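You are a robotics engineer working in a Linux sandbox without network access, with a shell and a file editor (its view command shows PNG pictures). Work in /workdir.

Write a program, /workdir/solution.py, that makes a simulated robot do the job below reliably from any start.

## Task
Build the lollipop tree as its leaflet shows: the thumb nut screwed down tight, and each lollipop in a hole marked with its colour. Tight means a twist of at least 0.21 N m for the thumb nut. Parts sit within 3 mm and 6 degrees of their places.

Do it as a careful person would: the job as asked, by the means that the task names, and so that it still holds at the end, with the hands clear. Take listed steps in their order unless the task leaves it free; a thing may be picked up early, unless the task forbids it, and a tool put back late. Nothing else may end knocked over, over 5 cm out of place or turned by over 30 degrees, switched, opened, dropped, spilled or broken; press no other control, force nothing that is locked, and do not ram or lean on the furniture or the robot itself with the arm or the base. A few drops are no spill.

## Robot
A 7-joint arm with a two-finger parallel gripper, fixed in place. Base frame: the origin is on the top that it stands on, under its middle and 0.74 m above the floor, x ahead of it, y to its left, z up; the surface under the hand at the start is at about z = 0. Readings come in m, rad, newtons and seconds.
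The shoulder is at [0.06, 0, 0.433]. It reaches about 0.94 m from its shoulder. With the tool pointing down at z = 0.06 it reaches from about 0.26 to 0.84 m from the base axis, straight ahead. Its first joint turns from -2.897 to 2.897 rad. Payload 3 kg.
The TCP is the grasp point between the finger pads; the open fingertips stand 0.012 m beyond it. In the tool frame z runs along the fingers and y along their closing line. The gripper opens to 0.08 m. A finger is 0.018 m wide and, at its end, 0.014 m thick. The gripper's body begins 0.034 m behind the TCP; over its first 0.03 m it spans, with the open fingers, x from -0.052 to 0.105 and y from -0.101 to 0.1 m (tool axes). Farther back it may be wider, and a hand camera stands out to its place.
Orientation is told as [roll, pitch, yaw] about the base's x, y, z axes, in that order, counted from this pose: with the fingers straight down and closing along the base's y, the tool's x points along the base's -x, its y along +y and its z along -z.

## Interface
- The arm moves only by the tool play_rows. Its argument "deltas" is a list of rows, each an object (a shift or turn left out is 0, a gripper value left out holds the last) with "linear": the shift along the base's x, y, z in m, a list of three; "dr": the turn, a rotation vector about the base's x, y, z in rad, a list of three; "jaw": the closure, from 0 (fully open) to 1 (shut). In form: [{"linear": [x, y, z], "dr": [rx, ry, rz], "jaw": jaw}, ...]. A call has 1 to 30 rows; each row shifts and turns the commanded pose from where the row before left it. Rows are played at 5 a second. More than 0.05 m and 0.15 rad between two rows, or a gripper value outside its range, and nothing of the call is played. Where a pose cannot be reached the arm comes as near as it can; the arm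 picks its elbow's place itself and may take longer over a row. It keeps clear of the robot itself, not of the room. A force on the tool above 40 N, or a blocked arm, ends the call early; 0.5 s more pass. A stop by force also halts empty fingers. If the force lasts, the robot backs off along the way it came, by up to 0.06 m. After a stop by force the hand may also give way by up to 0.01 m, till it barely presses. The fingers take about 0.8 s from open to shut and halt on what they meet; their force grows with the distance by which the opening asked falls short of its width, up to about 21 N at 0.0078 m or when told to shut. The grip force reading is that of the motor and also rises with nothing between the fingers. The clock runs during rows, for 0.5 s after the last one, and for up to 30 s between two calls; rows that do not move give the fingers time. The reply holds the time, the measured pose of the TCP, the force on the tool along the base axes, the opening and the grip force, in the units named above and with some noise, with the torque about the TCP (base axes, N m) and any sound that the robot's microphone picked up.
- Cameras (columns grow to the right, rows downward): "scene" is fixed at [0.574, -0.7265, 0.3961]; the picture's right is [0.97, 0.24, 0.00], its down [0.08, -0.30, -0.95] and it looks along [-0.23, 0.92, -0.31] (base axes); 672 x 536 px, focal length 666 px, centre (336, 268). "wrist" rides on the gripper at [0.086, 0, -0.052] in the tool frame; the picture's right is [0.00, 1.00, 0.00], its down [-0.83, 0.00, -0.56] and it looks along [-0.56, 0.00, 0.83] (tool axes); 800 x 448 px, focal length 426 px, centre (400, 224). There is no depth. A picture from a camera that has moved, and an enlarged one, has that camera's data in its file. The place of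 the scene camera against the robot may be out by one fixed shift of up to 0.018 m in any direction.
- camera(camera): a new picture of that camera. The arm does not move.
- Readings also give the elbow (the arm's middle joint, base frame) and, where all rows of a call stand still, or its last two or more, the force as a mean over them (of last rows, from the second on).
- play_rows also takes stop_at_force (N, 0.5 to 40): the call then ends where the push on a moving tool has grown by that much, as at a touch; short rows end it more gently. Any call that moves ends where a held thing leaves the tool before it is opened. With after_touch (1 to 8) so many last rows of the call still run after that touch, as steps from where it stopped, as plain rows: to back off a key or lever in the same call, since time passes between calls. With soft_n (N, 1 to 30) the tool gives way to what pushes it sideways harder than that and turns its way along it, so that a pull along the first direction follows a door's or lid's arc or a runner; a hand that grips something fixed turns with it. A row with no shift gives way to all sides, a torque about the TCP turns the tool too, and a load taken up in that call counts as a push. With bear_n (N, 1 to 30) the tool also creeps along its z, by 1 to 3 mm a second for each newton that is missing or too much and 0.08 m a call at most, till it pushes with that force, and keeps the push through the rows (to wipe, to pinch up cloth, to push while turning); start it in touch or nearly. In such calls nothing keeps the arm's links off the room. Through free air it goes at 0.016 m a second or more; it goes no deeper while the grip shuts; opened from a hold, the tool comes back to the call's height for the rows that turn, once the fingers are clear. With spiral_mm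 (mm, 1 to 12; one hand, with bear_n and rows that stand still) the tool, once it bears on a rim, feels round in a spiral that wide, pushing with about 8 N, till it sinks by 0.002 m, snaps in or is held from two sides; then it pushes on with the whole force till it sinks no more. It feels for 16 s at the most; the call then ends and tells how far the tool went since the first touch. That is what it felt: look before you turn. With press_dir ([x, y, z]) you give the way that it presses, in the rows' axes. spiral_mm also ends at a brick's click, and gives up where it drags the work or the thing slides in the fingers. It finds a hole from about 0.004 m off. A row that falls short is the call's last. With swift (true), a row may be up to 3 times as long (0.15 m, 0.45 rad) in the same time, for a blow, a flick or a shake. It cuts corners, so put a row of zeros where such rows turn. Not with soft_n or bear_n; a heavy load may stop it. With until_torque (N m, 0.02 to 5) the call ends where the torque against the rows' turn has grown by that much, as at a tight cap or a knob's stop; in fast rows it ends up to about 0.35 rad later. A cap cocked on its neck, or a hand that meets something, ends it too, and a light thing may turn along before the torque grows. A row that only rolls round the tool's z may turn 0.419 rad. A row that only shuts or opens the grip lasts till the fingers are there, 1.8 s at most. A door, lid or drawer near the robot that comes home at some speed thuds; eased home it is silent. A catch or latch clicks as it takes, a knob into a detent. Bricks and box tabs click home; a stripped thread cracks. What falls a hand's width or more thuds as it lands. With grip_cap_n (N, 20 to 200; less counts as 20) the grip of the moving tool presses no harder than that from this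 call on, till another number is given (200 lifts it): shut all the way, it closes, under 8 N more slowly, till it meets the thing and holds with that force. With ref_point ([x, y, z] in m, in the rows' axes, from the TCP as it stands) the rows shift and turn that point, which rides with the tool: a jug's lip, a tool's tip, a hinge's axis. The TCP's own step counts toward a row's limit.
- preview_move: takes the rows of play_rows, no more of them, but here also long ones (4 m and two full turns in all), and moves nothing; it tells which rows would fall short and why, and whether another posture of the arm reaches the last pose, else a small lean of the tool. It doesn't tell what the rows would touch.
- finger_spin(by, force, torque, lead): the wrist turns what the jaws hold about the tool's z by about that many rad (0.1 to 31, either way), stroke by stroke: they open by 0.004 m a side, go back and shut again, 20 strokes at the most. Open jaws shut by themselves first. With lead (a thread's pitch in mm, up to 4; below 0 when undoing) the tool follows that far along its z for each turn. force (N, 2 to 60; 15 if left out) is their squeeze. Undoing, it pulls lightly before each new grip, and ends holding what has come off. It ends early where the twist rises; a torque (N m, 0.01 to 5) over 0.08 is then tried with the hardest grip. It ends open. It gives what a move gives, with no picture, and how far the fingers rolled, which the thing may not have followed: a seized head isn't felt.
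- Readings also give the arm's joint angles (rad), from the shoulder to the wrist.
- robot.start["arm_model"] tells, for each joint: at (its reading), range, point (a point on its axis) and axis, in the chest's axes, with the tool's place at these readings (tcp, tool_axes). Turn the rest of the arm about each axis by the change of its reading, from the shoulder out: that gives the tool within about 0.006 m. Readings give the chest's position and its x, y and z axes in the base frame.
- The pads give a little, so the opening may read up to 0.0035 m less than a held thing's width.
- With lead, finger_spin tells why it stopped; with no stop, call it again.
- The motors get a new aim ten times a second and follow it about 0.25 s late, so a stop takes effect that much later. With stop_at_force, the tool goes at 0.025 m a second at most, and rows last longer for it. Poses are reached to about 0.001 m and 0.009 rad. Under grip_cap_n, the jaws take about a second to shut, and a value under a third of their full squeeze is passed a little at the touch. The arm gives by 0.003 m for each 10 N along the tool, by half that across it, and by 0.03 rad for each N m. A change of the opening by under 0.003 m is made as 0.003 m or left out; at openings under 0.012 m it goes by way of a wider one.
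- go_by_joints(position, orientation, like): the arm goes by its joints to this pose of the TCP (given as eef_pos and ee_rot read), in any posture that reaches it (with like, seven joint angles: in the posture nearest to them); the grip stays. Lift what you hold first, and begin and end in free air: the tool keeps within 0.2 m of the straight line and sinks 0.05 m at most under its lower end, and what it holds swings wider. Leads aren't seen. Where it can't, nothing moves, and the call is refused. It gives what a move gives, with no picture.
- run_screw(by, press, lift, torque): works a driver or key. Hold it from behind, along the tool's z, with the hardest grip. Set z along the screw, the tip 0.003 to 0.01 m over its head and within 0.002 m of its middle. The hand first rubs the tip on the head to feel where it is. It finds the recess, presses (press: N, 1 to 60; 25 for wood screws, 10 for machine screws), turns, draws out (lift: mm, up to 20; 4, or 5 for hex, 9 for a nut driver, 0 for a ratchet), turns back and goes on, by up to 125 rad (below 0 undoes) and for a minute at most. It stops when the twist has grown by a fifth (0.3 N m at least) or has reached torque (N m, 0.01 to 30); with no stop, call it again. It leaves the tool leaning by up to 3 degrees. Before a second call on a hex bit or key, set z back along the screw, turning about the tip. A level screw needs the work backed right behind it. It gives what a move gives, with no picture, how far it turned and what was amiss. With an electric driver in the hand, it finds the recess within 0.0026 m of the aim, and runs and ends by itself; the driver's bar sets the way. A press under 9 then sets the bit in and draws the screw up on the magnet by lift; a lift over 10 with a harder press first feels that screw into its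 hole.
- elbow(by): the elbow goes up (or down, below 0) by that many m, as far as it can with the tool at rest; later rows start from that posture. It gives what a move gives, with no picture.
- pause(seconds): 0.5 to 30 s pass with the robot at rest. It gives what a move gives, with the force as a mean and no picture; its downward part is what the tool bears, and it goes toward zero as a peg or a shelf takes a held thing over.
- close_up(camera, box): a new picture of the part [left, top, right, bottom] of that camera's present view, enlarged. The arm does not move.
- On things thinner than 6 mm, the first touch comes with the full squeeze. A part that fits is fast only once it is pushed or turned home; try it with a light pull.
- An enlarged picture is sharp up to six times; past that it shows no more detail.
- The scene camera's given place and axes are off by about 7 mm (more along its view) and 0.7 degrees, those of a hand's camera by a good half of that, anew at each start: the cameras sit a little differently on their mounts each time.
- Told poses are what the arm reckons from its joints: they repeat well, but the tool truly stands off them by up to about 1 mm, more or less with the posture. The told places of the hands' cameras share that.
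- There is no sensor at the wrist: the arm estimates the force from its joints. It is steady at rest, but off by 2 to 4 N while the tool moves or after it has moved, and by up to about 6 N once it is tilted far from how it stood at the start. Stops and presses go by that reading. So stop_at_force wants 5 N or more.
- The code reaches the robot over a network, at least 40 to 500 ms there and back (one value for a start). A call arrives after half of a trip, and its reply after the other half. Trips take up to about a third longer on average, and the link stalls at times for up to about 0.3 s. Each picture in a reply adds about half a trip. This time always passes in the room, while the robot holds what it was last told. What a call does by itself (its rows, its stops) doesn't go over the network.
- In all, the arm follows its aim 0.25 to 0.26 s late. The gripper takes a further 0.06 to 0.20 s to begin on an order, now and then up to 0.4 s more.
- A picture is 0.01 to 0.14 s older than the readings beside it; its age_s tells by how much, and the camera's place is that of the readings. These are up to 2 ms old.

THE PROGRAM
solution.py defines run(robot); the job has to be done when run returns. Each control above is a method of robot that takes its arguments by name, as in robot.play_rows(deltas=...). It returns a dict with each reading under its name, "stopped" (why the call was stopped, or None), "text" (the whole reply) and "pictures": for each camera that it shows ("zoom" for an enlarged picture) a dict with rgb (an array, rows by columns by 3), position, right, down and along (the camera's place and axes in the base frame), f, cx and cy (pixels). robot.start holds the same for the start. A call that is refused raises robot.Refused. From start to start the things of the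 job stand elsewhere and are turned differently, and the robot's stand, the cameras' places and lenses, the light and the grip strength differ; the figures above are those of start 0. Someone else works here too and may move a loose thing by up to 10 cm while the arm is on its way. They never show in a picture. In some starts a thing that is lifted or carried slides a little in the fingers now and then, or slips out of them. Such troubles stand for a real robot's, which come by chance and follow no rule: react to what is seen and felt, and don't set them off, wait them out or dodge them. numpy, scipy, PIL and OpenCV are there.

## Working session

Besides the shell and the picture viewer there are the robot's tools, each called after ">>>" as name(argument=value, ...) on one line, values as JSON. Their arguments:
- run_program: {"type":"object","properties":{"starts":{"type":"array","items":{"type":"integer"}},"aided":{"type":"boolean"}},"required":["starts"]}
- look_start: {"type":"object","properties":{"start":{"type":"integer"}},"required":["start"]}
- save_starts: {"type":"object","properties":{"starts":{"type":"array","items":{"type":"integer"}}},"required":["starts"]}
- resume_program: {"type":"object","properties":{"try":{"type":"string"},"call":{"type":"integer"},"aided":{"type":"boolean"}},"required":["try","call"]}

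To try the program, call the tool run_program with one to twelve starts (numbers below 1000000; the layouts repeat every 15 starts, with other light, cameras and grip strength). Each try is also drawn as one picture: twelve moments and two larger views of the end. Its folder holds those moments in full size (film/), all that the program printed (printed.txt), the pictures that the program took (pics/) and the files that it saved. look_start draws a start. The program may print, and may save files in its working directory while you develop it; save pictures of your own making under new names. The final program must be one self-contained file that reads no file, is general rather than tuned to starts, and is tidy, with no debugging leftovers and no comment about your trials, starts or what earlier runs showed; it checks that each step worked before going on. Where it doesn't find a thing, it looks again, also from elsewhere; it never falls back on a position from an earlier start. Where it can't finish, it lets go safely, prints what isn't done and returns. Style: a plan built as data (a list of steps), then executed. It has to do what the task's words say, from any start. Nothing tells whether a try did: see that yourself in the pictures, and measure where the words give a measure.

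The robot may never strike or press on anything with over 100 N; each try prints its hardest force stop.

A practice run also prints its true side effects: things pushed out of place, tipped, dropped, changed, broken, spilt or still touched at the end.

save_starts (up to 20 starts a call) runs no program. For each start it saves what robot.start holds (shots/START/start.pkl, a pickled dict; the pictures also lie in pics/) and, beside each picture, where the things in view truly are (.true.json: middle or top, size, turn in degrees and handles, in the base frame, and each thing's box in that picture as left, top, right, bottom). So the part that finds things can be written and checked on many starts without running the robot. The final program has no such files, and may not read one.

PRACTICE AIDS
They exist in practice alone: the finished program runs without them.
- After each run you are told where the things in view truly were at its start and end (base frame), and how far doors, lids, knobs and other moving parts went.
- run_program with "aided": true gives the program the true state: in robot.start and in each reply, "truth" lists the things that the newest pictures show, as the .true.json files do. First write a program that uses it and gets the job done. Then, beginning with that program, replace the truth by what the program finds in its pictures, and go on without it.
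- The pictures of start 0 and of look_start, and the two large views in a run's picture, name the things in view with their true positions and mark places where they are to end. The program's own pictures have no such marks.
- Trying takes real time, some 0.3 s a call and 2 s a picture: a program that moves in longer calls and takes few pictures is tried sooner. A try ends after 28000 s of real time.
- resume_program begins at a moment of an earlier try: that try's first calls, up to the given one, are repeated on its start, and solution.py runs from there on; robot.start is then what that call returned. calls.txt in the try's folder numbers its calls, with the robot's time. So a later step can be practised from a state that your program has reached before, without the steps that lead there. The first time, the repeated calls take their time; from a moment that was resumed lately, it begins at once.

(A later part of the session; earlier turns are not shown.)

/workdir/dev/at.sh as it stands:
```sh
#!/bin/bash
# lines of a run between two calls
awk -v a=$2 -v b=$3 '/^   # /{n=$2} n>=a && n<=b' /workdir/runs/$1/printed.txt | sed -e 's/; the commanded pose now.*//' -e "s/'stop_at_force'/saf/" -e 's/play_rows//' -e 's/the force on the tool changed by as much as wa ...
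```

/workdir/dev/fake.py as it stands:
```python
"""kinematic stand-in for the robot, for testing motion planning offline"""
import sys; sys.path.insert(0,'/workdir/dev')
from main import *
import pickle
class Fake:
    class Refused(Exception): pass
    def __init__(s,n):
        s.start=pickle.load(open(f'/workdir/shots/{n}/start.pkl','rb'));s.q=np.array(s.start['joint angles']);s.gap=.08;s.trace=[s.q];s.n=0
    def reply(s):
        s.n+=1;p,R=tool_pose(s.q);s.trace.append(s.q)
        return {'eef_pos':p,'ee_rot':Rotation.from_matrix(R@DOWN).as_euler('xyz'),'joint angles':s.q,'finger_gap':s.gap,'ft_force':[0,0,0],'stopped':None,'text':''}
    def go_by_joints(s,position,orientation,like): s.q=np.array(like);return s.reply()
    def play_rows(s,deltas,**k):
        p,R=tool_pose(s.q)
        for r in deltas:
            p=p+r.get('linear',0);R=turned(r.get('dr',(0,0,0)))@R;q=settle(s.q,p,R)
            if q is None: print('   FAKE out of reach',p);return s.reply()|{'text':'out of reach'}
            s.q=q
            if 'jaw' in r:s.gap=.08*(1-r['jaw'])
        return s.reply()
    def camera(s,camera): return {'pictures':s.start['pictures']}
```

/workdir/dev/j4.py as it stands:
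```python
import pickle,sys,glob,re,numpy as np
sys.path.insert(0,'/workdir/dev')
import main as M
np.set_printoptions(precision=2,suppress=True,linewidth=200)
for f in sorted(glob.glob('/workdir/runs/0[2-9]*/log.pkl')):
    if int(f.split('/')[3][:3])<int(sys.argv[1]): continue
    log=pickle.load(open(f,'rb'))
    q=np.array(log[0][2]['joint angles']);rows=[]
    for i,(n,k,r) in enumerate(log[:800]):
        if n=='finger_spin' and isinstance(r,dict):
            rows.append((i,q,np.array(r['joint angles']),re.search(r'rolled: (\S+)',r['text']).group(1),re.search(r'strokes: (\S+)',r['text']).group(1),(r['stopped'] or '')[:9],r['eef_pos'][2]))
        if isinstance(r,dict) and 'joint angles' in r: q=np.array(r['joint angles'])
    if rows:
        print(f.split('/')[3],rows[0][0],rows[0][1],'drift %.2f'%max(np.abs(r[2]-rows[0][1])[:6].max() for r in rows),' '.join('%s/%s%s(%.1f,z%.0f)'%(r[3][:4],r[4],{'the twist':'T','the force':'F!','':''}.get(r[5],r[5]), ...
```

```bash
cd /workdir/dev; cat sim.py; cat wrapper.py; cat ../src/a_head.py
```

```text
"""runs the real steps against a kinematic fake with perfect perception"""
import sys; sys.path.insert(0,'/workdir/dev')
import main as M
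from main import *
import pickle,time
from fake import Fake
np.set_printoptions(precision=2,suppress=True,linewidth=220)
def desc(v):
    h=v.held;return '%s %s c%.1f gap%d a%d f%d off%s legs%d/%d'%(v.thing.name,v.thing.place,v.cost,v.gap*1e3,np.degrees(np.arctan2(h.axes[0,2],h.axes[2,2])),np.degrees(np.arcsin(h.axes[1,2])),(h.place*1e3).round().astype(int),len(v.empty.shifts)-1,len(v.loaded.shifts)-1)
class V:
    def __init__(s,b): s.hand=b.arm.place,b.arm.axes;s.eye=b.arm.place+b.arm.axes@b.camera.seat
class Stop(Exception): pass
def scatter(b,seed,count=6):
    """moves some loose things by up to 10 cm"""
    rng=np.random.default_rng(seed);loose=[t for t in b.things if not isinstance(t,Block) and t.place[2]<.02]
    for k in rng.permutation(len(loose))[:count]:
        t=loose[k];room=b.room(t)+STAND
        for _ in range(50):
            m=replace(t,place=t.place+rng.uniform(.03,.1)*heading(rng.uniform(0,7)),axes=rz(rng.normal(0,.5))@t.axes);B=m.shape().balls
            if (room.distance(B[:,:3])-B[:,3]).min()>.003 and room.distance(m.place+.01*UP)>getattr(m,'radius')*isinstance(m,(Tier,Foot)) and STAND.solid_distance(at_height(m.place,.08))>.03+.08*isinstance(m,(Tier,Foot)) and norm(m.place)<.85 and ((m.place-b.leaflet[0])@rz(b.leaflet[1]))[1]<.1:
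                t.place,t.axes=m.place,m.axes;break
def simulate(s,verbose):
    R=Fake(s%15);b=Bench(R);b.camera,b.leaflet,b.things=pickle.load(open(f'/workdir/dev/bench{s%15}.pkl','rb'));b.surveys=1
    for t in b.things:
        if isinstance(t,Lollipop): t.axes=t.pointing(t.stick).axes
    if s>=15: scatter(b,s)
    st=dict(w=0,shift=0,surv=-2,high=0,worst=0,slide=0,noway=0)
    def survey(self):
        st['surv']+=1
        if st['surv']>7: raise Stop
    Bench.survey=survey;Bench.inspect_nut=lambda *a:None;Bench.picture=lambda self:V(self);Bench.look_again=lambda self,t,*a,**k:t
    M.find_held_lollipop=lambda v,h:h;M.measure_held_tier=lambda b:None;M.measure_post=lambda b:None
    def grip(self,gap): self.gap=R.gap=gap or st['w']
    Arm.grip=grip
    def press(b,place,*a):
        z=place[2]+(0.0075 if b.held.name=='nut' else 0);b.arm.move(at_height(b.arm.aim[0],z));return z-place[2]
    M.press_down=press
    def spin(**k): r=R.reply();r['stopped']='torque';r['finger_gap']=.039;return r
    R.finger_spin=spin
    def take(b,v):
        st['w']=v.holds.width
        if verbose>1 or (verbose and v.cost>5): print('  ',s,'take',desc(v),flush=True)
        return ORIG['take'](b,v)
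    def shift(b,v):
        st['shift']+=1
        if verbose: print('  ',s,'shift',desc(v),flush=True)
        return ORIG['shift'](b,v)
    def carry(b,o):
        n=len(R.trace);v=ORIG['carry'](b,o);z=tool_pose(np.array(R.trace[n-1:]))[0][:,2].max();st['high']+=z>.35;st['worst']=max(st['worst'],v.cost)
        if verbose>1 or (verbose and v.cost>5): print('  ',s,'carry',desc(v),'z %.2f'%z,flush=True)
        return v
    def slide_foot(b,site):
        f=b.find('foot');st['slide']+=1
        if verbose: print('  ',s,'slide',f.place,site.place,'%.1f -> %.1f'%(site_cost(b,f),site_cost(b,site)))
        return ORIG['slide_foot'](b,site)
    def find_route(*a):
        r=ORIG['find_route'](*a)
        if r is None: st['noway']+=1;pickle.dump(a,open(f'/tmp/route{s}.pkl','wb'))
        return r
    M.take,M.shift,M.carry,M.slide_foot,M.find_route=take,shift,carry,slide_foot,find_route
    Bench.__new__=lambda cls,r:b;init=Bench.__init__;Bench.__init__=lambda *a:None
    t0=time.time()
    try: M.run(R)
    except Stop: pass
    Bench.__init__=init;Bench.__new__=lambda cls,*a:object.__new__(cls)
    undone=[x.goal for x in PLAN[1:-1] if not x.done(b)]
    if undone: pickle.dump((b.things,b.arm.q,b.setbacks),open(f'/tmp/fail{s}.pkl','wb'))
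    st.pop('w');print(s,'BAD '+undone[0] if undone else 'ok',' '.join('%s %.3g'%x for x in st.items()),'calls',R.n,'%.0fs'%(time.time()-t0),flush=True)
    return b
ORIG={n:getattr(M,n) for n in ('take','shift','carry','slide_foot','find_route')}
if __name__=='__main__':
    for s in map(int,sys.argv[2:]): simulate(s,int(sys.argv[1]))
import sys; sys.path.insert(0,'/workdir/dev')
import trace_ as T
def run(robot): T.run(robot,limit=1500)
"""Builds the lollipop tree: two tiers on the post, the thumb nut, then twelve lollipops."""
from collections import Counter
from contextlib import contextmanager, suppress
from dataclasses import dataclass, field, replace
from functools import lru_cache, partial
from itertools import accumulate, islice, pairwise, product
from typing import Callable

import cv2
import numpy as np
from scipy.spatial.transform import Rotation

UP = np.array([0.0, 0.0, 1.0])
rad = np.radians


class Trouble(Exception):
    """An attempt did not work out."""


class NoWay(Trouble):
    """No free way was found for a move."""


def need(means, what):
    if not means:
        raise NoWay(f"there is no way to {what}")
    return means


# ---------------------------------------------------------------- the kit (metres)

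FOOT_RADIUS, FOOT_THICKNESS, COLLAR_RADIUS, COLLAR_TOP = 0.066, 0.016, 0.022, 0.035
POST_SIDE, POST_SHOULDER, STUD_TOP = 0.014, 0.141, 0.158
DISC_THICKNESS, MARK_RADIUS = 0.0195, 0.010
NUT_RADIUS, NUT_MIDDLE, NUT_SEAT = 0.0165, 0.013, 0.145
BORE_RADIUS, THREAD_LENGTH, THREAD_PITCH_MM = 0.004, 0.0075, 1.25
NUT_PROFILE = (0.011, 0.0), (0.0156, 0.007), (0.0156, 0.0201), (0.0108, 0.0252)
HEAD_RADIUS, BELT_RADIUS, STICK_RADIUS, STICK_REACH = 0.0127, 0.0134, 0.0019, 0.0805
HEAD_HEIGHT, HOLE_DEPTH, TWIST = 0.0129, 0.016, ((0.003, 0.0175), (0.0062, 0.0255))
BLOCK_LENGTH, BLOCK_HEIGHT, BLOCK_PITCH = 0.22, 0.028, 0.055
BLOCK_WIDTHS = {"wide block": 0.11, "long block": 0.055}
SHEET_WIDTH, SHEET_LENGTH, SHEET_SLOPE, SHEET_DEPTH = 0.42, 0.297, rad(62), 0.195
BENCH_SIDE = 0.58
SHEET_ROWS, SHEET_COLUMNS = (0.0, 0.008, 0.094, 0.181, 0.268, 0.297), (-0.21, -0.2, -0.067, 0.067, 0.2, 0.21)


@dataclass(frozen=True)
class TierKind:
    radius: float
    height: float
    hub: float
    ring: float
    seat: float
    marks: tuple  # colour and angle from a flat of the square bore


LOLLIPOP_COLOURS = ("green", "red", "yellow")
TIERS = {
    "large tier": TierKind(0.09, 0.06, 0.017, 0.077, 0.035,
                           tuple(("yellow" if k % 2 else "red", k * np.pi / 4) for k in range(8))),
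    "small tier": TierKind(0.05, 0.05, 0.016, 0.038, 0.095,
                           tuple(("green", k * np.pi / 4) for k in (1, 3, 5, 7))),
}


# ---------------------------------------------------------------- small geometry

def norm(v):
    return np.linalg.norm(v, axis=-1)


def unit(v):
    return v / norm(v)[..., None]


def heading(angle):
    return np.stack([np.cos(angle), np.sin(angle), np.zeros_like(angle)], -1)


def bearing(v):
    return np.arctan2(v[..., 1], v[..., 0])


def wrap(angle, period=2 * np.pi):
    return (angle + period / 2) % period - period / 2


def at_height(point, z):
    return np.array([point[0], point[1], z])


def turn_about(axis, angle):
    angle = np.asarray(angle, float)
    i, j = (axis + 1) % 3, (axis + 2) % 3
    matrix = np.zeros(angle.shape + (3, 3))
    matrix[..., axis, axis] = 1
    matrix[..., i, i] = matrix[..., j, j] = np.cos(angle)
    matrix[..., j, i] = np.sin(angle)
    matrix[..., i, j] = -matrix[..., j, i]
    return matrix


def rx(angle):
    return turn_about(0, angle)


def ry(angle):
    return turn_about(1, angle)


def rz(angle):
    return turn_about(2, angle)


def turned(vector):
    return Rotation.from_rotvec(vector).as_matrix()


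def turn_between(start, end):
    return Rotation.from_matrix(end @ np.swapaxes(start, -1, -2)).as_rotvec()


def swing(a, b):
    """The least rotation that takes unit vector a to unit vector b."""
    axis = np.cross(a, b)
    return turned(axis / np.maximum(norm(axis), 1e-9)[..., None]
                  * np.arctan2(norm(axis), (a * b).sum(-1))[..., None])


def spins(degrees):
    return rad(np.arange(0, 360, degrees))


def grid(*axes):
    return [a.ravel() for a in np.meshgrid(*axes, indexing="ij")]
```

```bash
cd /workdir/dev; export OMP_NUM_THREADS=1 OPENBLAS_NUM_THREADS=1; python3 j4.py 36 | cut -c1-230; ./at.sh 041_start109 470 520 200
```

```text
039_start62 164 [-1.3   0.15  0.37  2.79 -0.24  0.21 -1.56] drift 1.14 15.6/6(0.9,z165) 15.6/6(0.9,z161) 6.66/4T(0.4,z160) 0.03/2T(-1.5,z159)
039_start63 201 [-0.7   0.21  0.26  2.68 -0.19  0.27 -1.66] drift 0.84 15.6/6(0.9,z166) 15.6/6(0.9,z162) 6.42/4T(0.5,z160) 0.03/2T(-1.5,z160)
039_start65 147 [-0.01  0.17  0.02  2.73  0.    0.24 -1.74] drift 0.59 15.6/6(1.1,z166) 15.6/6(1.0,z162) 6.65/4T(0.6,z160) 0.01/2T(-1.5,z160)
039_start67 157 [-0.11  0.2   0.28  2.69 -0.22  0.26 -1.53] drift 0.77 15.6/6(1.1,z166) 15.6/6(1.1,z163) 6.47/4T(0.6,z161) 0.19/2T(-1.3,z161)
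039_start68 140 [-0.23  0.1   0.12  2.87 -0.07  0.18 -1.77] drift 0.77 15.6/6(0.9,z168) 15.6/6(1.0,z166) 6.65/4T(0.5,z165) 0.01/2T(-1.7,z165)
039_start70 288 [-0.29  0.25  0.32  2.61 -0.26  0.3  -1.66] drift 0.79 15.6/6(0.9,z166) 15.6/6(1.0,z163) 6.21/4T(0.5,z162) 0.01/2T(-1.6,z161)
039_start71 182 [-1.03  0.23  0.11  2.62 -0.09  0.29 -1.88] drift 0.74 15.6/6(0.8,z166) 15.6/6(0.7,z164) 7.74/5T(-0.4,z161) 0.01/2T(-1.7,z161)
040_start76 186 [-1.26  0.17  0.24  2.74 -0.2   0.24 -1.7 ] drift 0.97 15.6/6(0.9,z168) 15.6/6(0.9,z166) 6.66/4T(0.5,z165) 0.01/2T(-1.7,z166)
040_start79 187 [-0.13  0.06 -0.06  2.92  0.    0.15 -2.09] drift 2.74 3.94/2F!(2.1,z168) 15.3/6(1.9,z162) 15.3/6(1.9,z159) 1.99/3T(0.6,z159) 0.71/3T(0.7,z159) 0.01/2T(1.3,z160) 1.29/3(1.8,z160)
040_start81 168 [-1.21  0.21  0.27  2.67 -0.2   0.28 -1.62] drift 1.01 15.6/6(1.0,z170) 15.6/6(0.9,z168) 6.23/4T(0.4,z167) 0.03/2T(-1.6,z166)
040_start83 169 [-0.23  0.1   0.12  2.87 -0.06  0.18 -1.79] drift 0.71 15.6/6(0.9,z166) 15.6/6(0.9,z163) 6.21/4T(0.4,z162) 0.03/2T(-1.6,z162)
040_start84 289 [-1.11  0.21  0.29  2.68 -0.23  0.27 -1.65] drift 0.92 15.6/6(0.9,z166) 15.6/6(0.9,z162) 6.21/4T(0.4,z159) 0.19/2T(-1.5,z159)
040_start87 254 [-0.72  0.14  0.07  2.8  -0.06  0.21 -1.81] drift 0.67 15.6/6(0.9,z165) 15.6/6(0.9,z161) 6.21/4T(0.3,z159) 0.19/2T(-1.4,z158)
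041_start103 193 [-0.02  0.17  0.05  2.75 -0.04  0.23 -1.69] drift 0.50 15.6/6(1.1,z165) 15.6/6(1.1,z162) 6.47/4T(0.5,z160) 0.20/2T(-1.3,z160) 0.38/2T(-1.2,z160)
041_start109 281 [-0.65  0.42  0.61  2.4   2.57 -0.45  1.48] drift 0.61 15.6/6(1.2,z164) 15.6/6(1.2,z159) 6.82/5T(-0.5,z156) 0.19/2T(-3.3,z155) 1.29/2(-2.4,z154) 0.01/2T(-3.6,z152) 0.01/2T(-0.7,z162)
041_start119 311 [-0.11  0.2   0.3   2.69 -0.23  0.27 -1.68] drift 0.79 15.6/6(0.9,z167) 15.6/6(1.0,z163) 6.21/4T(0.5,z161) 0.03/2T(-1.5,z161) 0.01/2T(-1.6,z161)
041_start90 223 [ 0.35  0.08  0.16  2.9  -0.03  0.16 -1.74] drift 0.72 15.6/6(1.3,z166) 15.6/6(1.0,z166) 6.42/4T(0.6,z165) 0.19/2T(-1.5,z165) 0.29/2T(-1.4,z164)
041_start94 230 [-0.13  0.07 -0.06  2.92  0.    0.15 -2.1 ] drift 0.73 15.6/6(0.7,z169) 15.6/6(0.7,z168) 6.10/3F!(1.0,z168) 0.20/2T(-1.9,z167) 0.01/2T(-2.0,z167) 0.01/2T(-2.0,z167)
041_start99 266 [-0.97  0.16  0.2   2.75 -0.11  0.24 -1.71] drift 0.87 15.6/6(0.9,z168) 15.6/6(0.9,z164) 6.21/4T(0.3,z162) 0.01/2T(-1.7,z162) 0.01/2T(-1.7,z162)
   # 470 go_by_joints {} t1420 [0.3292 0.2762 0.2983] F [ 0.1 -2.   0.2] g 0.0249 
   # 471 go_by_joints {} t1422 [ 0.3642 -0.0339  0.2283] F [-1.6 -1.6  1.5] g 0.0249 
< carry green [ 0.3584 -0.0364  0.179 ] c0.3 gap42 a28 f-23 off[-2  1  7] legs1/1 0.4s
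   # 472 camera
   # 473  {saf: 8, 'rows': 1} t1424 [ 0.364  -0.034   0.2125] F [-1.3 -2.5  3.2] g 0.0249 
   # 474 camera
> find_held_lollipop @474 green [-0.0023  0.0013  0.007 ]>[ 0.434 -0.402  0.806]
< find_held_lollipop green [-0.0019  0.0014  0.0081]>[ 0.441 -0.478  0.759] 0.3s
   # 475  {'rows': 1} t1426 [ 0.3637 -0.0338  0.2312] F [-1.  -2.2 -0.4] g 0.0249 
> carry @475
   # 476 go_by_joints {} t1427 [ 0.3643 -0.0337  0.2281] F [ 0.  -2.2  1.8] g 0.0249 
< carry green [ 0.3584 -0.0364  0.179 ] c0.0 gap42 a30 f-28 off[-2  1  8] legs1/1 0.2s
   # 477 camera
   # 478  {saf: 8, 'rows': 1} t1429 [ 0.3646 -0.0332  0.2126] F [-0.3 -2.5  2.6] g 0.0249 
   # 479 camera
> find_held_lollipop @479 green [-0.0019  0.0014  0.0081]>[ 0.441 -0.478  0.759]
< find_held_lollipop green [-0.0021  0.0014  0.0085]>[ 0.444 -0.481  0.756] 0.4s
> follow_tree @479 small tier [ 0.3855 -0.0631  0.095 ] yaw-89.6 tilt0.0
> look_again @479 small tier [ 0.3855 -0.0631  0.095 ] yaw-89.6 tilt0.0 0.006 ; 0.003 ; 0.0015
< look_again small tier [ 0.3834 -0.066   0.0929] yaw-89.7 tilt0.0 0.0s
< follow_tree small tier [ 0.3834 -0.066   0.0929] yaw-89.7 tilt0.0 0.0s
> put_tip_in @479 [ 0.3564 -0.0393  0.1124]
   # 480  {'rows': 2} t1431 [ 0.3623 -0.0363  0.2091] F [ 0.5 -1.9  2.2] g 0.0249 
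> press_down @480 [ 0.3623 -0.0363  0.1817] 0.0015
   # 481  {saf: 10, 'rows': 20} t1436 [ 0.3629 -0.0364  0.1852] F [-0.6 -3.2  3.3] g 0.0249 stopped in row 19: touch
< press_down 0.0 0.0s
< put_tip_in True 0.1s
> let_go @481 green [ 0.3584 -0.0364  0.179 ] c0.0 gap42 a30 f-28 off[-2  1  8] legs1/1 green [ 0.3564 -0.0393  0.1769]>[ 0.  0. -1.]
   # 482  {'rows': 1, 'jaw': 0.47} t1437 [ 0.3629 -0.0364  0.1851] F [-0.4 -3.2  2.3] g 0.0418 
   # 483  {'rows': 4} t1438 [ 0.4013 -0.0122  0.2382] F [-0.8 -2.1  0.8] g 0.0418 
   # 484 camera
> look_again @484 green [ 0.3564 -0.0393  0.1769]>[ 0.  0. -1.] 0.01 ; 0.006 ; 0.003 ; 0.0015
< look_again green [ 0.3438 -0.0405  0.1731]>[ 0.  0. -1.] 0.1s
===== green lollipop 2 in its hole @484
> pick_for_planting @484 green
< pick_for_planting  4.5s
> make_room_for @484
> shift @484 green [ 0.6385 -0.057   0.0129] c1.4 gap22 a-90 f0 off[50  0  9] legs1/1
> take @484 green [ 0.6385 -0.057   0.0129] c1.4 gap22 a-90 f0 off[50  0  9] legs1/1
> approach @484 green [ 0.6385 -0.057   0.0129] c1.4 gap22 a-90 f0 off[50  0  9] legs1/1
   # 485  {'rows': 1, 'jaw': 0.73} t1449 [ 0.4012 -0.0125  0.238 ] F [-0.6 -2.1  0.8] g 0.022 
   # 486 go_by_joints {} t1451 [0.4649 0.0404 0.2313] F [-1.8 -1.8  0.4] g 0.022 
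   # 487 go_by_joints {} t1453 [ 0.6726 -0.0077  0.0842] F [-0.6 -0.7  1.3] g 0.022 
   # 488 camera
> look_again @488 green [ 0.6385 -0.057   0.0129]>[ 0.564  0.815 -0.134]
< look_again green [ 0.6363 -0.0578  0.0129]>[ 0.561  0.817 -0.134] 0.1s
   # 489  {saf: 8, 'rows': 3} t1457 [ 0.6643 -0.0164  0.0179] F [-0.2 -0.6  2.1] g 0.022 
< approach green [ 0.6363 -0.0578  0.0129]>[ 0.561  0.817 -0.134] 0.3s
   # 490  {'rows': 1, 'jaw': 1.0} t1458 [ 0.6646 -0.0164  0.0182] F [-0.2 -0.6  1.8] g 0.0 
   # 491  {'rows': 1, 'jaw': 0.73} t1460 [ 0.6646 -0.0164  0.0182] F [-0.4 -0.5  1.9] g 0.022 
green lollipop 2 in its hole: the fingers did not get the green lollipop; looking again
===== the parts found @491
   # 492  {'rows': 4} t1461 [ 0.6695 -0.0082  0.0881] F [-0.9 -0.2  0.8] g 0.022 
> abandon @492
   # 493  {'rows': 7} t1464 [ 0.6698 -0.0079  0.2478] F [-0.3 -1.5 -0.4] g 0.022 
> survey @493
   # 494 go_by_joints {} t1466 [0.6712 0.0134 0.2615] F [-1.  -0.2 -0.3] g 0.022 
   # 495 go_by_joints {} t1468 [0.6763 0.0207 0.3021] F [-0.5  0.9 -0.3] g 0.022 
   # 496 go_by_joints {} t1471 [0.6748 0.0138 0.3488] F [-0.6  1.2 -0.4] g 0.022 
   # 497 camera
   # 498 go_by_joints {} t1473 [ 0.4115 -0.1901  0.3484] F [0.4 0.9 0.7] g 0.022 
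   # 499 camera
   # 500 go_by_joints {} t1476 [ 0.2059 -0.4512  0.3487] F [0.8 1.8 1. ] g 0.022 
   # 501 camera
   # 502 go_by_joints {} t1479 [-0.0055 -0.2382  0.3486] F [0.5 0.8 0.3] g 0.022 
   # 503 camera
   # 504 go_by_joints {} t1482 [ 0.2267 -0.1701  0.3462] F [-1.9 -1.9 -0.1] g 0.022 
   # 505 go_by_joints {} t1485 [0.289  0.0541 0.3484] F [-0.5 -4.   2.1] g 0.022 
   # 506 camera
   # 507 go_by_joints {} t1489 [0.5234 0.2863 0.3489] F [-1.7 -3.9  1. ] g 0.022 
   # 508 camera
   # 509 go_by_joints {} t1492 [ 0.4133 -0.0368  0.4489] F [ 0.3 -1.9  0.7] g 0.022 
   # 510 camera
< survey  7.5s
      foot [ 0.3811 -0.0658  0.    ] yaw-89.4 tilt0.0
      large tier [ 0.3811 -0.0658  0.035 ] yaw-89.4 tilt0.0
      small tier [ 0.3811 -0.0658  0.095 ] yaw-89.4 tilt0.0
      wide block [ 0.2496 -0.2787  0.    ] yaw-134.5 tilt0.0
      long block [0.6287 0.0647 0.    ] yaw36.1 tilt0.0
      green [ 0.6329 -0.053   0.0129]>[ 0.623  0.771 -0.131]
      green [ 0.1362 -0.186   0.0129]>[-0.345 -0.928 -0.141]
      green [ 0.0748 -0.1537  0.0129]>[-0.933 -0.331 -0.141]
      red [0.3229 0.1009 0.0129]>[-0.392 -0.911 -0.128]
      red [ 0.0645 -0.3485  0.0129]>[ 0.747 -0.649 -0.142]
      red [ 0.1866 -0.4801  0.0129]>[-0.492  0.859 -0.142]
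      red [ 0.7924 -0.0331  0.0129]>[-0.934 -0.331 -0.137]
      yellow [-0.0154 -0.2735  0.0129]>[-0.989  0.015 -0.149]
      yellow [0.4542 0.4073 0.0129]>[ 0.5   -0.855 -0.137]
      yellow [ 0.8114 -0.005   0.0129]>[ 0.613 -0.778 -0.138]
      yellow [0.6339 0.2927 0.0129]>[ 0.494 -0.859 -0.136]
      green [ 0.3496 -0.0399  0.179 ]>[ 0.054  0.008 -0.999]
      nut [ 0.3811 -0.0658  0.144 ] yaw0.0 tilt0.0
===== green lollipop 2 in its hole @510
> pick_for_planting @510 green
< pick_for_planting  4.0s
> make_room_for @510
> shift @510 green [ 0.1362 -0.186   0.0129] c1.4 gap22 a90 f0 off[-40   0   8] legs1/1
> take @510 green [ 0.1362 -0.186   0.0129] c1.4 gap22 a90 f0 off[-40   0   8] legs1/1
> approach @510 green [ 0.1362 -0.186   0.0129] c1.4 gap22 a90 f0 off[-40   0   8] legs1/1
   # 511  {'rows': 1, 'jaw': 0.73} t1505 [ 0.4135 -0.0364  0.4488] F [ 0.3 -2.1  0.5] g 0.022 
   # 512 go_by_joints {} t1508 [ 0.3474 -0.3644  0.2443] F [ 0.5 -2.3  1.9] g 0.022 
   # 513 go_by_joints {} t1510 [ 0.1179 -0.234   0.0841] F [-0.3  0.   0.3] g 0.022 
   # 514 camera
> look_again @514 green [ 0.1362 -0.186   0.0129]>[-0.345 -0.928 -0.141]
< look_again green [ 0.1333 -0.1896  0.0129]>[-0.327 -0.934 -0.141] 0.1s
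   # 515  {saf: 8, 'rows': 3} t1514 [ 0.1198 -0.2282  0.0181] F [ 0.9 -0.1  2.2] g 0.022 
< approach green [ 0.1333 -0.1896  0.0129]>[-0.327 -0.934 -0.141] 0.2s
   # 516  {'rows': 1, 'jaw': 1.0} t1515 [ 0.1198 -0.228   0.0189] F [ 0.1 -1.1  6.2] g 0.0 
   # 517  {'rows': 1, 'jaw': 0.73} t1516 [ 0.1197 -0.2284  0.0178] F [ 0.7 -0.6  2.7] g 0.022 
green lollipop 2 in its hole: the fingers did not get the green lollipop; looking again
===== the parts found @517
   # 518  {'rows': 4} t1518 [ 0.1162 -0.2377  0.0878] F [ 0.   1.7 -0.3] g 0.022 
> abandon @518
   # 519  {'rows': 4} t1520 [ 0.1161 -0.2372  0.1868] F [ 0.2  0.  -1.6] g 0.022 
> survey @519
   # 520 go_by_joints {} t1522 [ 0.1507 -0.4114  0.2345] F [ 0.2 -0.9  0.6] g 0.022 
```

```bash
cd /workdir/dev; ./at.sh 041_start109 0 48 200 | head -90; cat ../src/d_sight.py
```

```text
===== the parts found @0
> abandon @0
> survey @0
   # 1  {'rows': 4} t2 [ 0.4273 -0.1566  0.4594] F [ 0.6 -1.3 -0.9] g 0.0801 
   # 2 go_by_joints {} t4 [ 0.427  -0.1567  0.4592] F [ 0.4 -0.6  0.6] g 0.0801 
   # 3 go_by_joints {} t6 [ 0.4272 -0.1565  0.4589] F [ 0.3  0.4 -0.2] g 0.0801 
   # 4 camera
   # 5 go_by_joints {} t9 [ 0.4269 -0.1564  0.4589] F [-0.9 -1.2 -0.5] g 0.0801 
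   # 6 camera
   # 7 go_by_joints {} t12 [ 0.4268 -0.1564  0.4584] F [-0.2 -0.1  0.5] g 0.0801 
   # 8 camera
   # 9 go_by_joints {} t15 [ 0.4268 -0.156   0.4579] F [ 0.  -0.4 -0.2] g 0.0801 
   # 10 camera
   # 11 go_by_joints {} t18 [ 0.4272 -0.1557  0.458 ] F [-0.3 -0.5 -0.2] g 0.0801 
   # 12 camera
   # 13 go_by_joints {} t23 [ 0.5057 -0.0546  0.4658] F [-0.4 -1.4  0.2] g 0.0801 
   # 14 go_by_joints {} t25 [0.5473 0.1061 0.4303] F [ 0.1 -2.8 -0.1] g 0.0801 
   # 15 go_by_joints {} t28 [0.5178 0.2852 0.349 ] F [ 0.1 -3.6  2.2] g 0.0801 
   # 16 camera
   # 17 go_by_joints {} t30 [0.6112 0.2109 0.3247] F [-1.3  0.5 -1.1] g 0.0801 
   # 18 go_by_joints {} t32 [0.671  0.0145 0.3492] F [-1.3  2.1  0.4] g 0.0801 
   # 19 camera
   # 20 go_by_joints {} t35 [ 0.411  -0.1934  0.3485] F [0.8 1.8 0.2] g 0.0801 
   # 21 camera
   # 22 go_by_joints {} t38 [ 0.2087 -0.4571  0.349 ] F [0.6 2.4 0. ] g 0.0801 
   # 23 camera
   # 24 go_by_joints {} t41 [-0.0054 -0.2465  0.349 ] F [-0.2  0.7 -0.1] g 0.0801 
   # 25 camera
   # 26 go_by_joints {} t44 [ 0.2286 -0.1709  0.3464] F [-2.3 -1.8 -1.1] g 0.0801 
   # 27 go_by_joints {} t46 [0.2868 0.0493 0.3489] F [ 0.6 -4.1  1.1] g 0.0801 
   # 28 camera
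< survey  19.1s
      foot [ 0.3819 -0.0641  0.    ] yaw-135.2 tilt0.0
      large tier [ 0.4728  0.1519 -0.0052] yaw-53.4 tilt0.3
      small tier [ 0.2138 -0.0877  0.    ] yaw-134.2 tilt0.0
      wide block [ 0.2481 -0.2843  0.    ] yaw-134.8 tilt0.0
      long block [0.626 0.06  0.   ] yaw36.0 tilt0.0
      green [ 0.6382 -0.0571  0.0129]>[ 0.56   0.823 -0.095]
      green [ 0.0776 -0.1597  0.0201]>[-0.936 -0.322 -0.14 ]
      green [ 0.1376 -0.1908  0.0182]>[-0.385 -0.901 -0.201]
      green [0.2674 0.0337 0.0129]>[ 0.217 -0.976 -0.017]
      red [0.3218 0.0968 0.0129]>[-0.387 -0.913 -0.129]
      red [ 0.3137 -0.1411  0.0129]>[ 0.681 -0.72  -0.136]
      red [ 0.0688 -0.3504  0.0237]>[ 0.761 -0.644 -0.081]
      red [ 0.7879 -0.0399  0.0129]>[-0.939 -0.333 -0.082]
      yellow [ 0.4746 -0.1949  0.0129]>[ 0.982  0.13  -0.138]
      yellow [ 0.4492 -0.244   0.0129]>[-0.871  0.473 -0.137]
      yellow [ 0.535  -0.1415  0.0129]>[-0.472  0.871 -0.138]
      yellow [ 0.8065 -0.0125  0.0129]>[ 0.626 -0.768 -0.138]
      nut [ 0.3897 -0.487   0.    ] yaw0.0 tilt0.0
> inspect_nut @28 nut [ 0.3897 -0.487   0.    ] yaw0.0 tilt0.0
   # 29 go_by_joints {} t66 [ 0.4425 -0.0693  0.3231] F [-1.3  0.4  0.4] g 0.0801 
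   # 30 go_by_joints {} t68 [ 0.458  -0.3689  0.2819] F [0.  0.1 0.7] g 0.0801 
   # 31 camera
   # 32 close_up
   # 33 go_by_joints {} t71 [ 0.3214 -0.3683  0.2822] F [0.8 0.6 0.6] g 0.0801 
   # 34 camera
   # 35 close_up
   # 36 go_by_joints {} t75 [ 0.3645 -0.3384  0.3974] F [ 0.3 -1.4 -0.2] g 0.0801 
   # 37 go_by_joints {} t78 [ 0.3252 -0.4365  0.2661] F [-0.2  1.4  0.5] g 0.0801 
   # 38 go_by_joints {} t80 [ 0.2632 -0.57    0.3179] F [-0.1  1.1  0.9] g 0.0801 
   # 39 go_by_joints {} t82 [ 0.2808 -0.6027  0.2695] F [0.3 0.9 2.1] g 0.0801 
   # 40 camera
   # 41 close_up
> find_lean @41 nut [ 0.3897 -0.487   0.    ] yaw0.0 tilt0.0
< find_lean nut [ 0.3911 -0.4813  0.    ] yaw0.0 tilt0.0 0.7s
===== room round the foot @41
> make_room_for @41
> shift @41 yellow [ 0.535  -0.1415  0.0129] c0.6 gap42 a90 f0 off[0 0 3] legs1/1
> take @41 yellow [ 0.535  -0.1415  0.0129] c0.6 gap42 a90 f0 off[0 0 3] legs1/1
> approach @41 yellow [ 0.535  -0.1415  0.0129] c0.6 gap42 a90 f0 off[0 0 3] legs1/1
   # 42  {'rows': 1, 'jaw': 0.47} t92 [ 0.2809 -0.6022  0.2696] F [0.3 0.7 2. ] g 0.042 
   # 43 go_by_joints {} t94 [ 0.2666 -0.4248  0.1931] F [-0.7  1.  -0.4] g 0.042 
   # 44 go_by_joints {} t97 [ 0.4537 -0.2777  0.2497] F [-2.1 -1.4 -0.8] g 0.042 
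   # 45 go_by_joints {} t99 [ 0.5623 -0.0135  0.4268] F [-0.9  0.3  0. ] g 0.042 
   # 46 go_by_joints {} t102 [ 0.5301 -0.1332  0.0847] F [0.5 0.4 1.3] g 0.042 
   # 47 camera
> look_again @47 yellow [ 0.535  -0.1415  0.0129]>[-0.472  0.871 -0.138]
room round the foot: the yellow lollipop is not where it was; looking again
===== the parts found @47
> abandon @47
   # 48  {'rows': 7} t105 [ 0.5308 -0.1327  0.2455] F [-0.3 -0.1  0. ] g 0.042 
> survey @48
# ---------------------------------------------------------------- pictures

COLOURS = {  # range of hue in degrees, range of saturation
    "red": (-20, 10, 0.4, 1), "orange": (11, 28, 0.4, 1), "wood": (26, 39, 0.22, 0.52), "amber": (34, 43, 0.45, 1),
    "yellow": (37, 64, 0.52, 1), "green": (100, 165, 0.32, 1), "any orange": (5, 32, 0.2, 1),
}
TINTS = {  # directions in the logarithms of red, green and blue
    "red tint": (0.82, -0.41, -0.41), "yellow tint": (0.5, 0.31, -0.81), "green tint": (-0.66, 0.75, -0.09),
    "shade": (-0.58, -0.58, -0.58),
}


def lookup(image, pixels):
    """Bilinear samples of an image at pixel positions of any shape; zero outside."""
    flat = np.float32(np.reshape(pixels, (-1, 2))) - 0.5
    padded = np.resize(flat, (len(flat) // 1024 + 1, 1024, 2))
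    values = cv2.remap(image, padded, None, cv2.INTER_LINEAR).reshape(-1, *image.shape[2:])
    return values[:len(flat)].reshape(np.shape(pixels)[:-1] + image.shape[2:])


def told_pose(picture):
    return np.array(picture["position"]), np.column_stack([picture["right"], picture["down"], picture["along"]])


class Camera:
    """The wrist camera: its told place on the hand, and its small errors of mounting and of colour."""

    def __init__(self, picture, place, axes):
        eye, facing = told_pose(picture)
        self.seat, self.facing = (eye - place) @ axes, axes.T @ facing
        self.focal, self.centre = picture["f"], np.array([picture["cx"], picture["cy"]])
        self.drift, self.level, self.shift, self.turn = np.zeros(3), 0.0, np.zeros(3), np.eye(3)
        self.balance = np.ones(3, np.float32)

    def seat_on(self, views):
        """Makes the camera's told places agree with the hand's readings."""
        matrix = np.vstack([np.hstack([view.reading[1], np.eye(3)]) for view in views])
        offsets = np.concatenate([view.told[0] - view.reading[0] for view in views])
        solution = np.linalg.lstsq(matrix, offsets, rcond=None)[0]
        self.seat, self.drift = solution[:3], solution[3:]
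        self.facing = Rotation.from_matrix([view.reading[1].T @ view.told[1] for view in views]).mean().as_matrix()

    def balance_on(self, views):
        pixels = np.vstack([view.rgb[::7, ::7].reshape(-1, 3) for view in views]) + 1.0
        pixels = pixels[pixels.min(1) > 0.7 * pixels.max(1)]
        self.balance = np.float32(np.median(pixels.mean(1, keepdims=True) / pixels, 0))

    def hand_poses(self, eyes, axes):
        tool = axes @ self.facing.T
        return eyes - tool @ self.seat, tool

    def border(self, points):
        """How many pixels inside the picture's edge points of the tool's frame lie."""
        local = ((points - self.seat) @ self.facing - self.shift) @ self.turn
        return (self.centre - np.abs(self.focal * local[..., :2] / np.maximum(local[..., 2:], 0.005))).min(-1)


class View:
    """One picture of the wrist camera, with the hand's readings when it was taken."""

    def __init__(self, camera, picture, reading, gap):
        self.camera, self.told, self.reading, self.gap = camera, told_pose(picture), reading, gap
        self.focal, self.centre = picture["f"], np.array([picture["cx"], picture["cy"]])
        self.rgb, self.layers = picture["rgb"], {}
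        self.size = np.array(self.rgb.shape[1::-1])

    @property
    def mount(self):
        return self.told[0] - self.camera.drift + self.camera.level * UP

    @property
    def hand(self):
        return self.camera.hand_poses(self.mount, self.told[1])

    @property
    def eye(self):
        return self.mount + self.told[1] @ self.camera.shift

    @property
    def axes(self):
        return self.told[1] @ self.camera.turn

    def depth(self, points):
        return (points - self.eye) @ self.axes[:, 2]

    def project(self, points):
        local = (points - self.eye) @ self.axes
        return self.centre + self.focal * local[..., :2] / np.maximum(local[..., 2:], 0.005)

    def ray(self, pixels):
        local = (pixels - self.centre) / self.focal
        return unit(np.concatenate([local, np.ones_like(local[..., :1])], -1) @ self.axes.T)

    def on_level(self, pixels, z):
        ray = self.ray(pixels)
        return self.eye + ray * ((z - self.eye[2]) / np.minimum(ray[..., 2], -0.05))[..., None]

    def at(self, name, pixels):
        return lookup(self.layer(name), pixels)

    def shows(self, points):
        return (self.depth(points) > 0.02) & (self.at("open", self.project(points)) > 0.99)

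    def layer(self, name):
        if name not in self.layers:
            self.layers[name] = np.float32(self.make_layer(name))
        return self.layers[name]

    def make_layer(self, name):
        if name == "colour":
            return cv2.GaussianBlur(self.rgb * self.camera.balance / 255, None, 0.6)
        if name == "grey":
            return self.layer("colour").mean(2)
        if name == "tone":
            return np.log(self.layer("colour") + 0.08)
        if name in TINTS:
            return self.layer("tone") @ np.float32(TINTS[name])
        if name == "hsv":
            return cv2.cvtColor(self.layer("colour"), cv2.COLOR_RGB2HSV)
        if name == "open":
            return self.past_fingers()
        if name == "streaks":
            return self.streaks()
        if name.startswith("not "):
            return 1 - self.layer(name[4:])
        low, high, least, most = COLOURS[name]
        hue, saturation, value = np.moveaxis(self.layer("hsv"), 2, 0)
        return (((hue - low) % 360 < high - low) & (saturation > least) & (saturation <= most)
                & (saturation * value > 0.035))

    def past_fingers(self):
        mask = np.ones(self.rgb.shape[:2], np.uint8)
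        for middle, half, axes in finger_boxes(self.gap):
            corners = carried(*self.hand, box_edges((middle, half + 0.0005, axes), 1.0))
            cv2.fillConvexPoly(mask, cv2.convexHull(np.int32(self.project(corners))), 0)
        return mask

    def segments(self, least):
        found = cv2.createLineSegmentDetector().detect(np.uint8(np.clip(self.layer("grey") * 300, 0, 255)))[0]
        ends = np.zeros((0, 2, 2)) if found is None else found.reshape(-1, 2, 2) + 0.5
        return ends[(norm(ends[:, 1] - ends[:, 0]) > least) & (lookup(self.layer("open"), ends.mean(1)) > 0.5)]

    def streaks(self):
        """Straight edges and lines, as the cosine and sine of twice their direction."""
        image = np.zeros(self.rgb.shape[:2] + (2,), np.float32)
        for a, b in self.segments(14):
            angle = 2 * float(bearing(b - a))
            cv2.line(image, np.int32(16 * a - 8), np.int32(16 * b - 8), (np.cos(angle), np.sin(angle)), 1, 8, 4)
        return image


# ---------------------------------------------------------------- the leaflet

def sheet_point(across, up):
    return np.stack(np.broadcast_arrays(across, up * np.cos(SHEET_SLOPE), up * np.sin(SHEET_SLOPE)), -1)


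def leaflet_shape(place, yaw):
    """The leaflet on its easel, with the walls and the neighbouring work place that bound the bench."""
    top = sheet_point(0.0, SHEET_LENGTH)
    front = sheet_point(0.0, SHEET_LENGTH / 2), np.array([SHEET_WIDTH / 2, SHEET_LENGTH / 2, 0.002]), rx(SHEET_SLOPE)
    filling = front[0] - 0.012 * front[2][:, 2], front[1] + (0, -0.008, 0.01), front[2]
    back = span((-SHEET_WIDTH / 2, SHEET_WIDTH / 2), (top[1] - 0.005, SHEET_DEPTH), (0, top[2]))
    bounds = (span((-3, 3), (SHEET_DEPTH, 1), (0, 3)), span((-2, -BENCH_SIDE), (-0.65, 1), (0, 3)),
              span((BENCH_SIDE, 2), (-0.65, 1), (0, 0.22)))
    front, back, *others = (placed(box, place, rz(yaw)) for box in (front, back, filling, *bounds))
    return Shape.edged(front) + Shape([back, *others])


def find_leaflet(views, guess=None):
    """Place of the middle of the leaflet's lower edge and its heading, from its outline and printed grid."""
    rows, columns_ = np.array(SHEET_ROWS), np.array(SHEET_COLUMNS)
    level = sheet_point(*grid(np.linspace(-0.19, 0.19, 12), rows))
    rising = sheet_point(*grid(columns_, np.linspace(0.02, 0.26, 9)))
    points = np.vstack([level, rising])
    further = np.vstack([level + sheet_point(0.01, 0), rising + sheet_point(0, 0.01)])

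    def score(poses, blurred):
        places, axes, total = poses * (1, 1, 0), rz(poses[:, 2]), 0
        for view, streaks in blurred:
            pixels = view.project(carried(places, axes, points))
            angle = 2 * bearing(view.project(carried(places, axes, further)) - pixels)
            found = lookup(streaks, pixels)
            total = total + np.tanh(found[..., 0] * np.cos(angle) + found[..., 1] * np.sin(angle)).sum(1)
        return total

    def blur(width):
        return [(v, cv2.GaussianBlur(v.layer("streaks"), None, width) * 2.5 * width) for v in views]

    coarse, fine, starts = blur(4.0), blur(1.5), [] if guess is None else [[(*guess[0][:2], guess[1])]]
    for view, streaks in coarse if guess is None else ():
        ends = view.segments(45)
        ends = ends[np.argsort(-norm(ends[:, 1] - ends[:, 0]))[:25]]
        if len(ends):
            k, up, across = grid(np.arange(len(ends)), rows, np.arange(-0.19, 0.2, 0.012))
            a, b = (view.on_level(ends[k, end], up * np.sin(SHEET_SLOPE)) for end in (0, 1))
            yaw = bearing(b - a) + np.pi * (np.cross(b - a, a - SHOULDER)[:, 2] < 0)
            poses = (a + b) / 2 - (rz(yaw) @ sheet_point(across, up)[..., None])[..., 0]
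            poses[:, 2] = yaw
            starts.append(poses[np.argsort(-score(poses, [(view, streaks)]))[:60]])
    if not starts:
        raise Trouble("the leaflet is not in view")
    poses = np.vstack(starts)
    steps = np.column_stack(grid(*[(-1, 0, 1)] * 3)) * (1, 1, 4)
    for keep, size, blurred in ((12, 0.004, coarse), (4, 0.002, coarse), (2, 0.001, fine), (1, 0.0004, fine)):
        poses = poses[np.argsort(-score(poses, blurred))[:keep]]
        for _ in range(5):
            trials = poses[:, None] + size * steps
            best = score(trials.reshape(-1, 3), blurred).reshape(len(poses), -1).argmax(1)
            poses = trials[np.arange(len(poses)), best]
    if score(poses, fine)[0] < 45:
        raise Trouble("the leaflet is not in view")
    return at_height(poses[0], 0.0), poses[0, 2]
```

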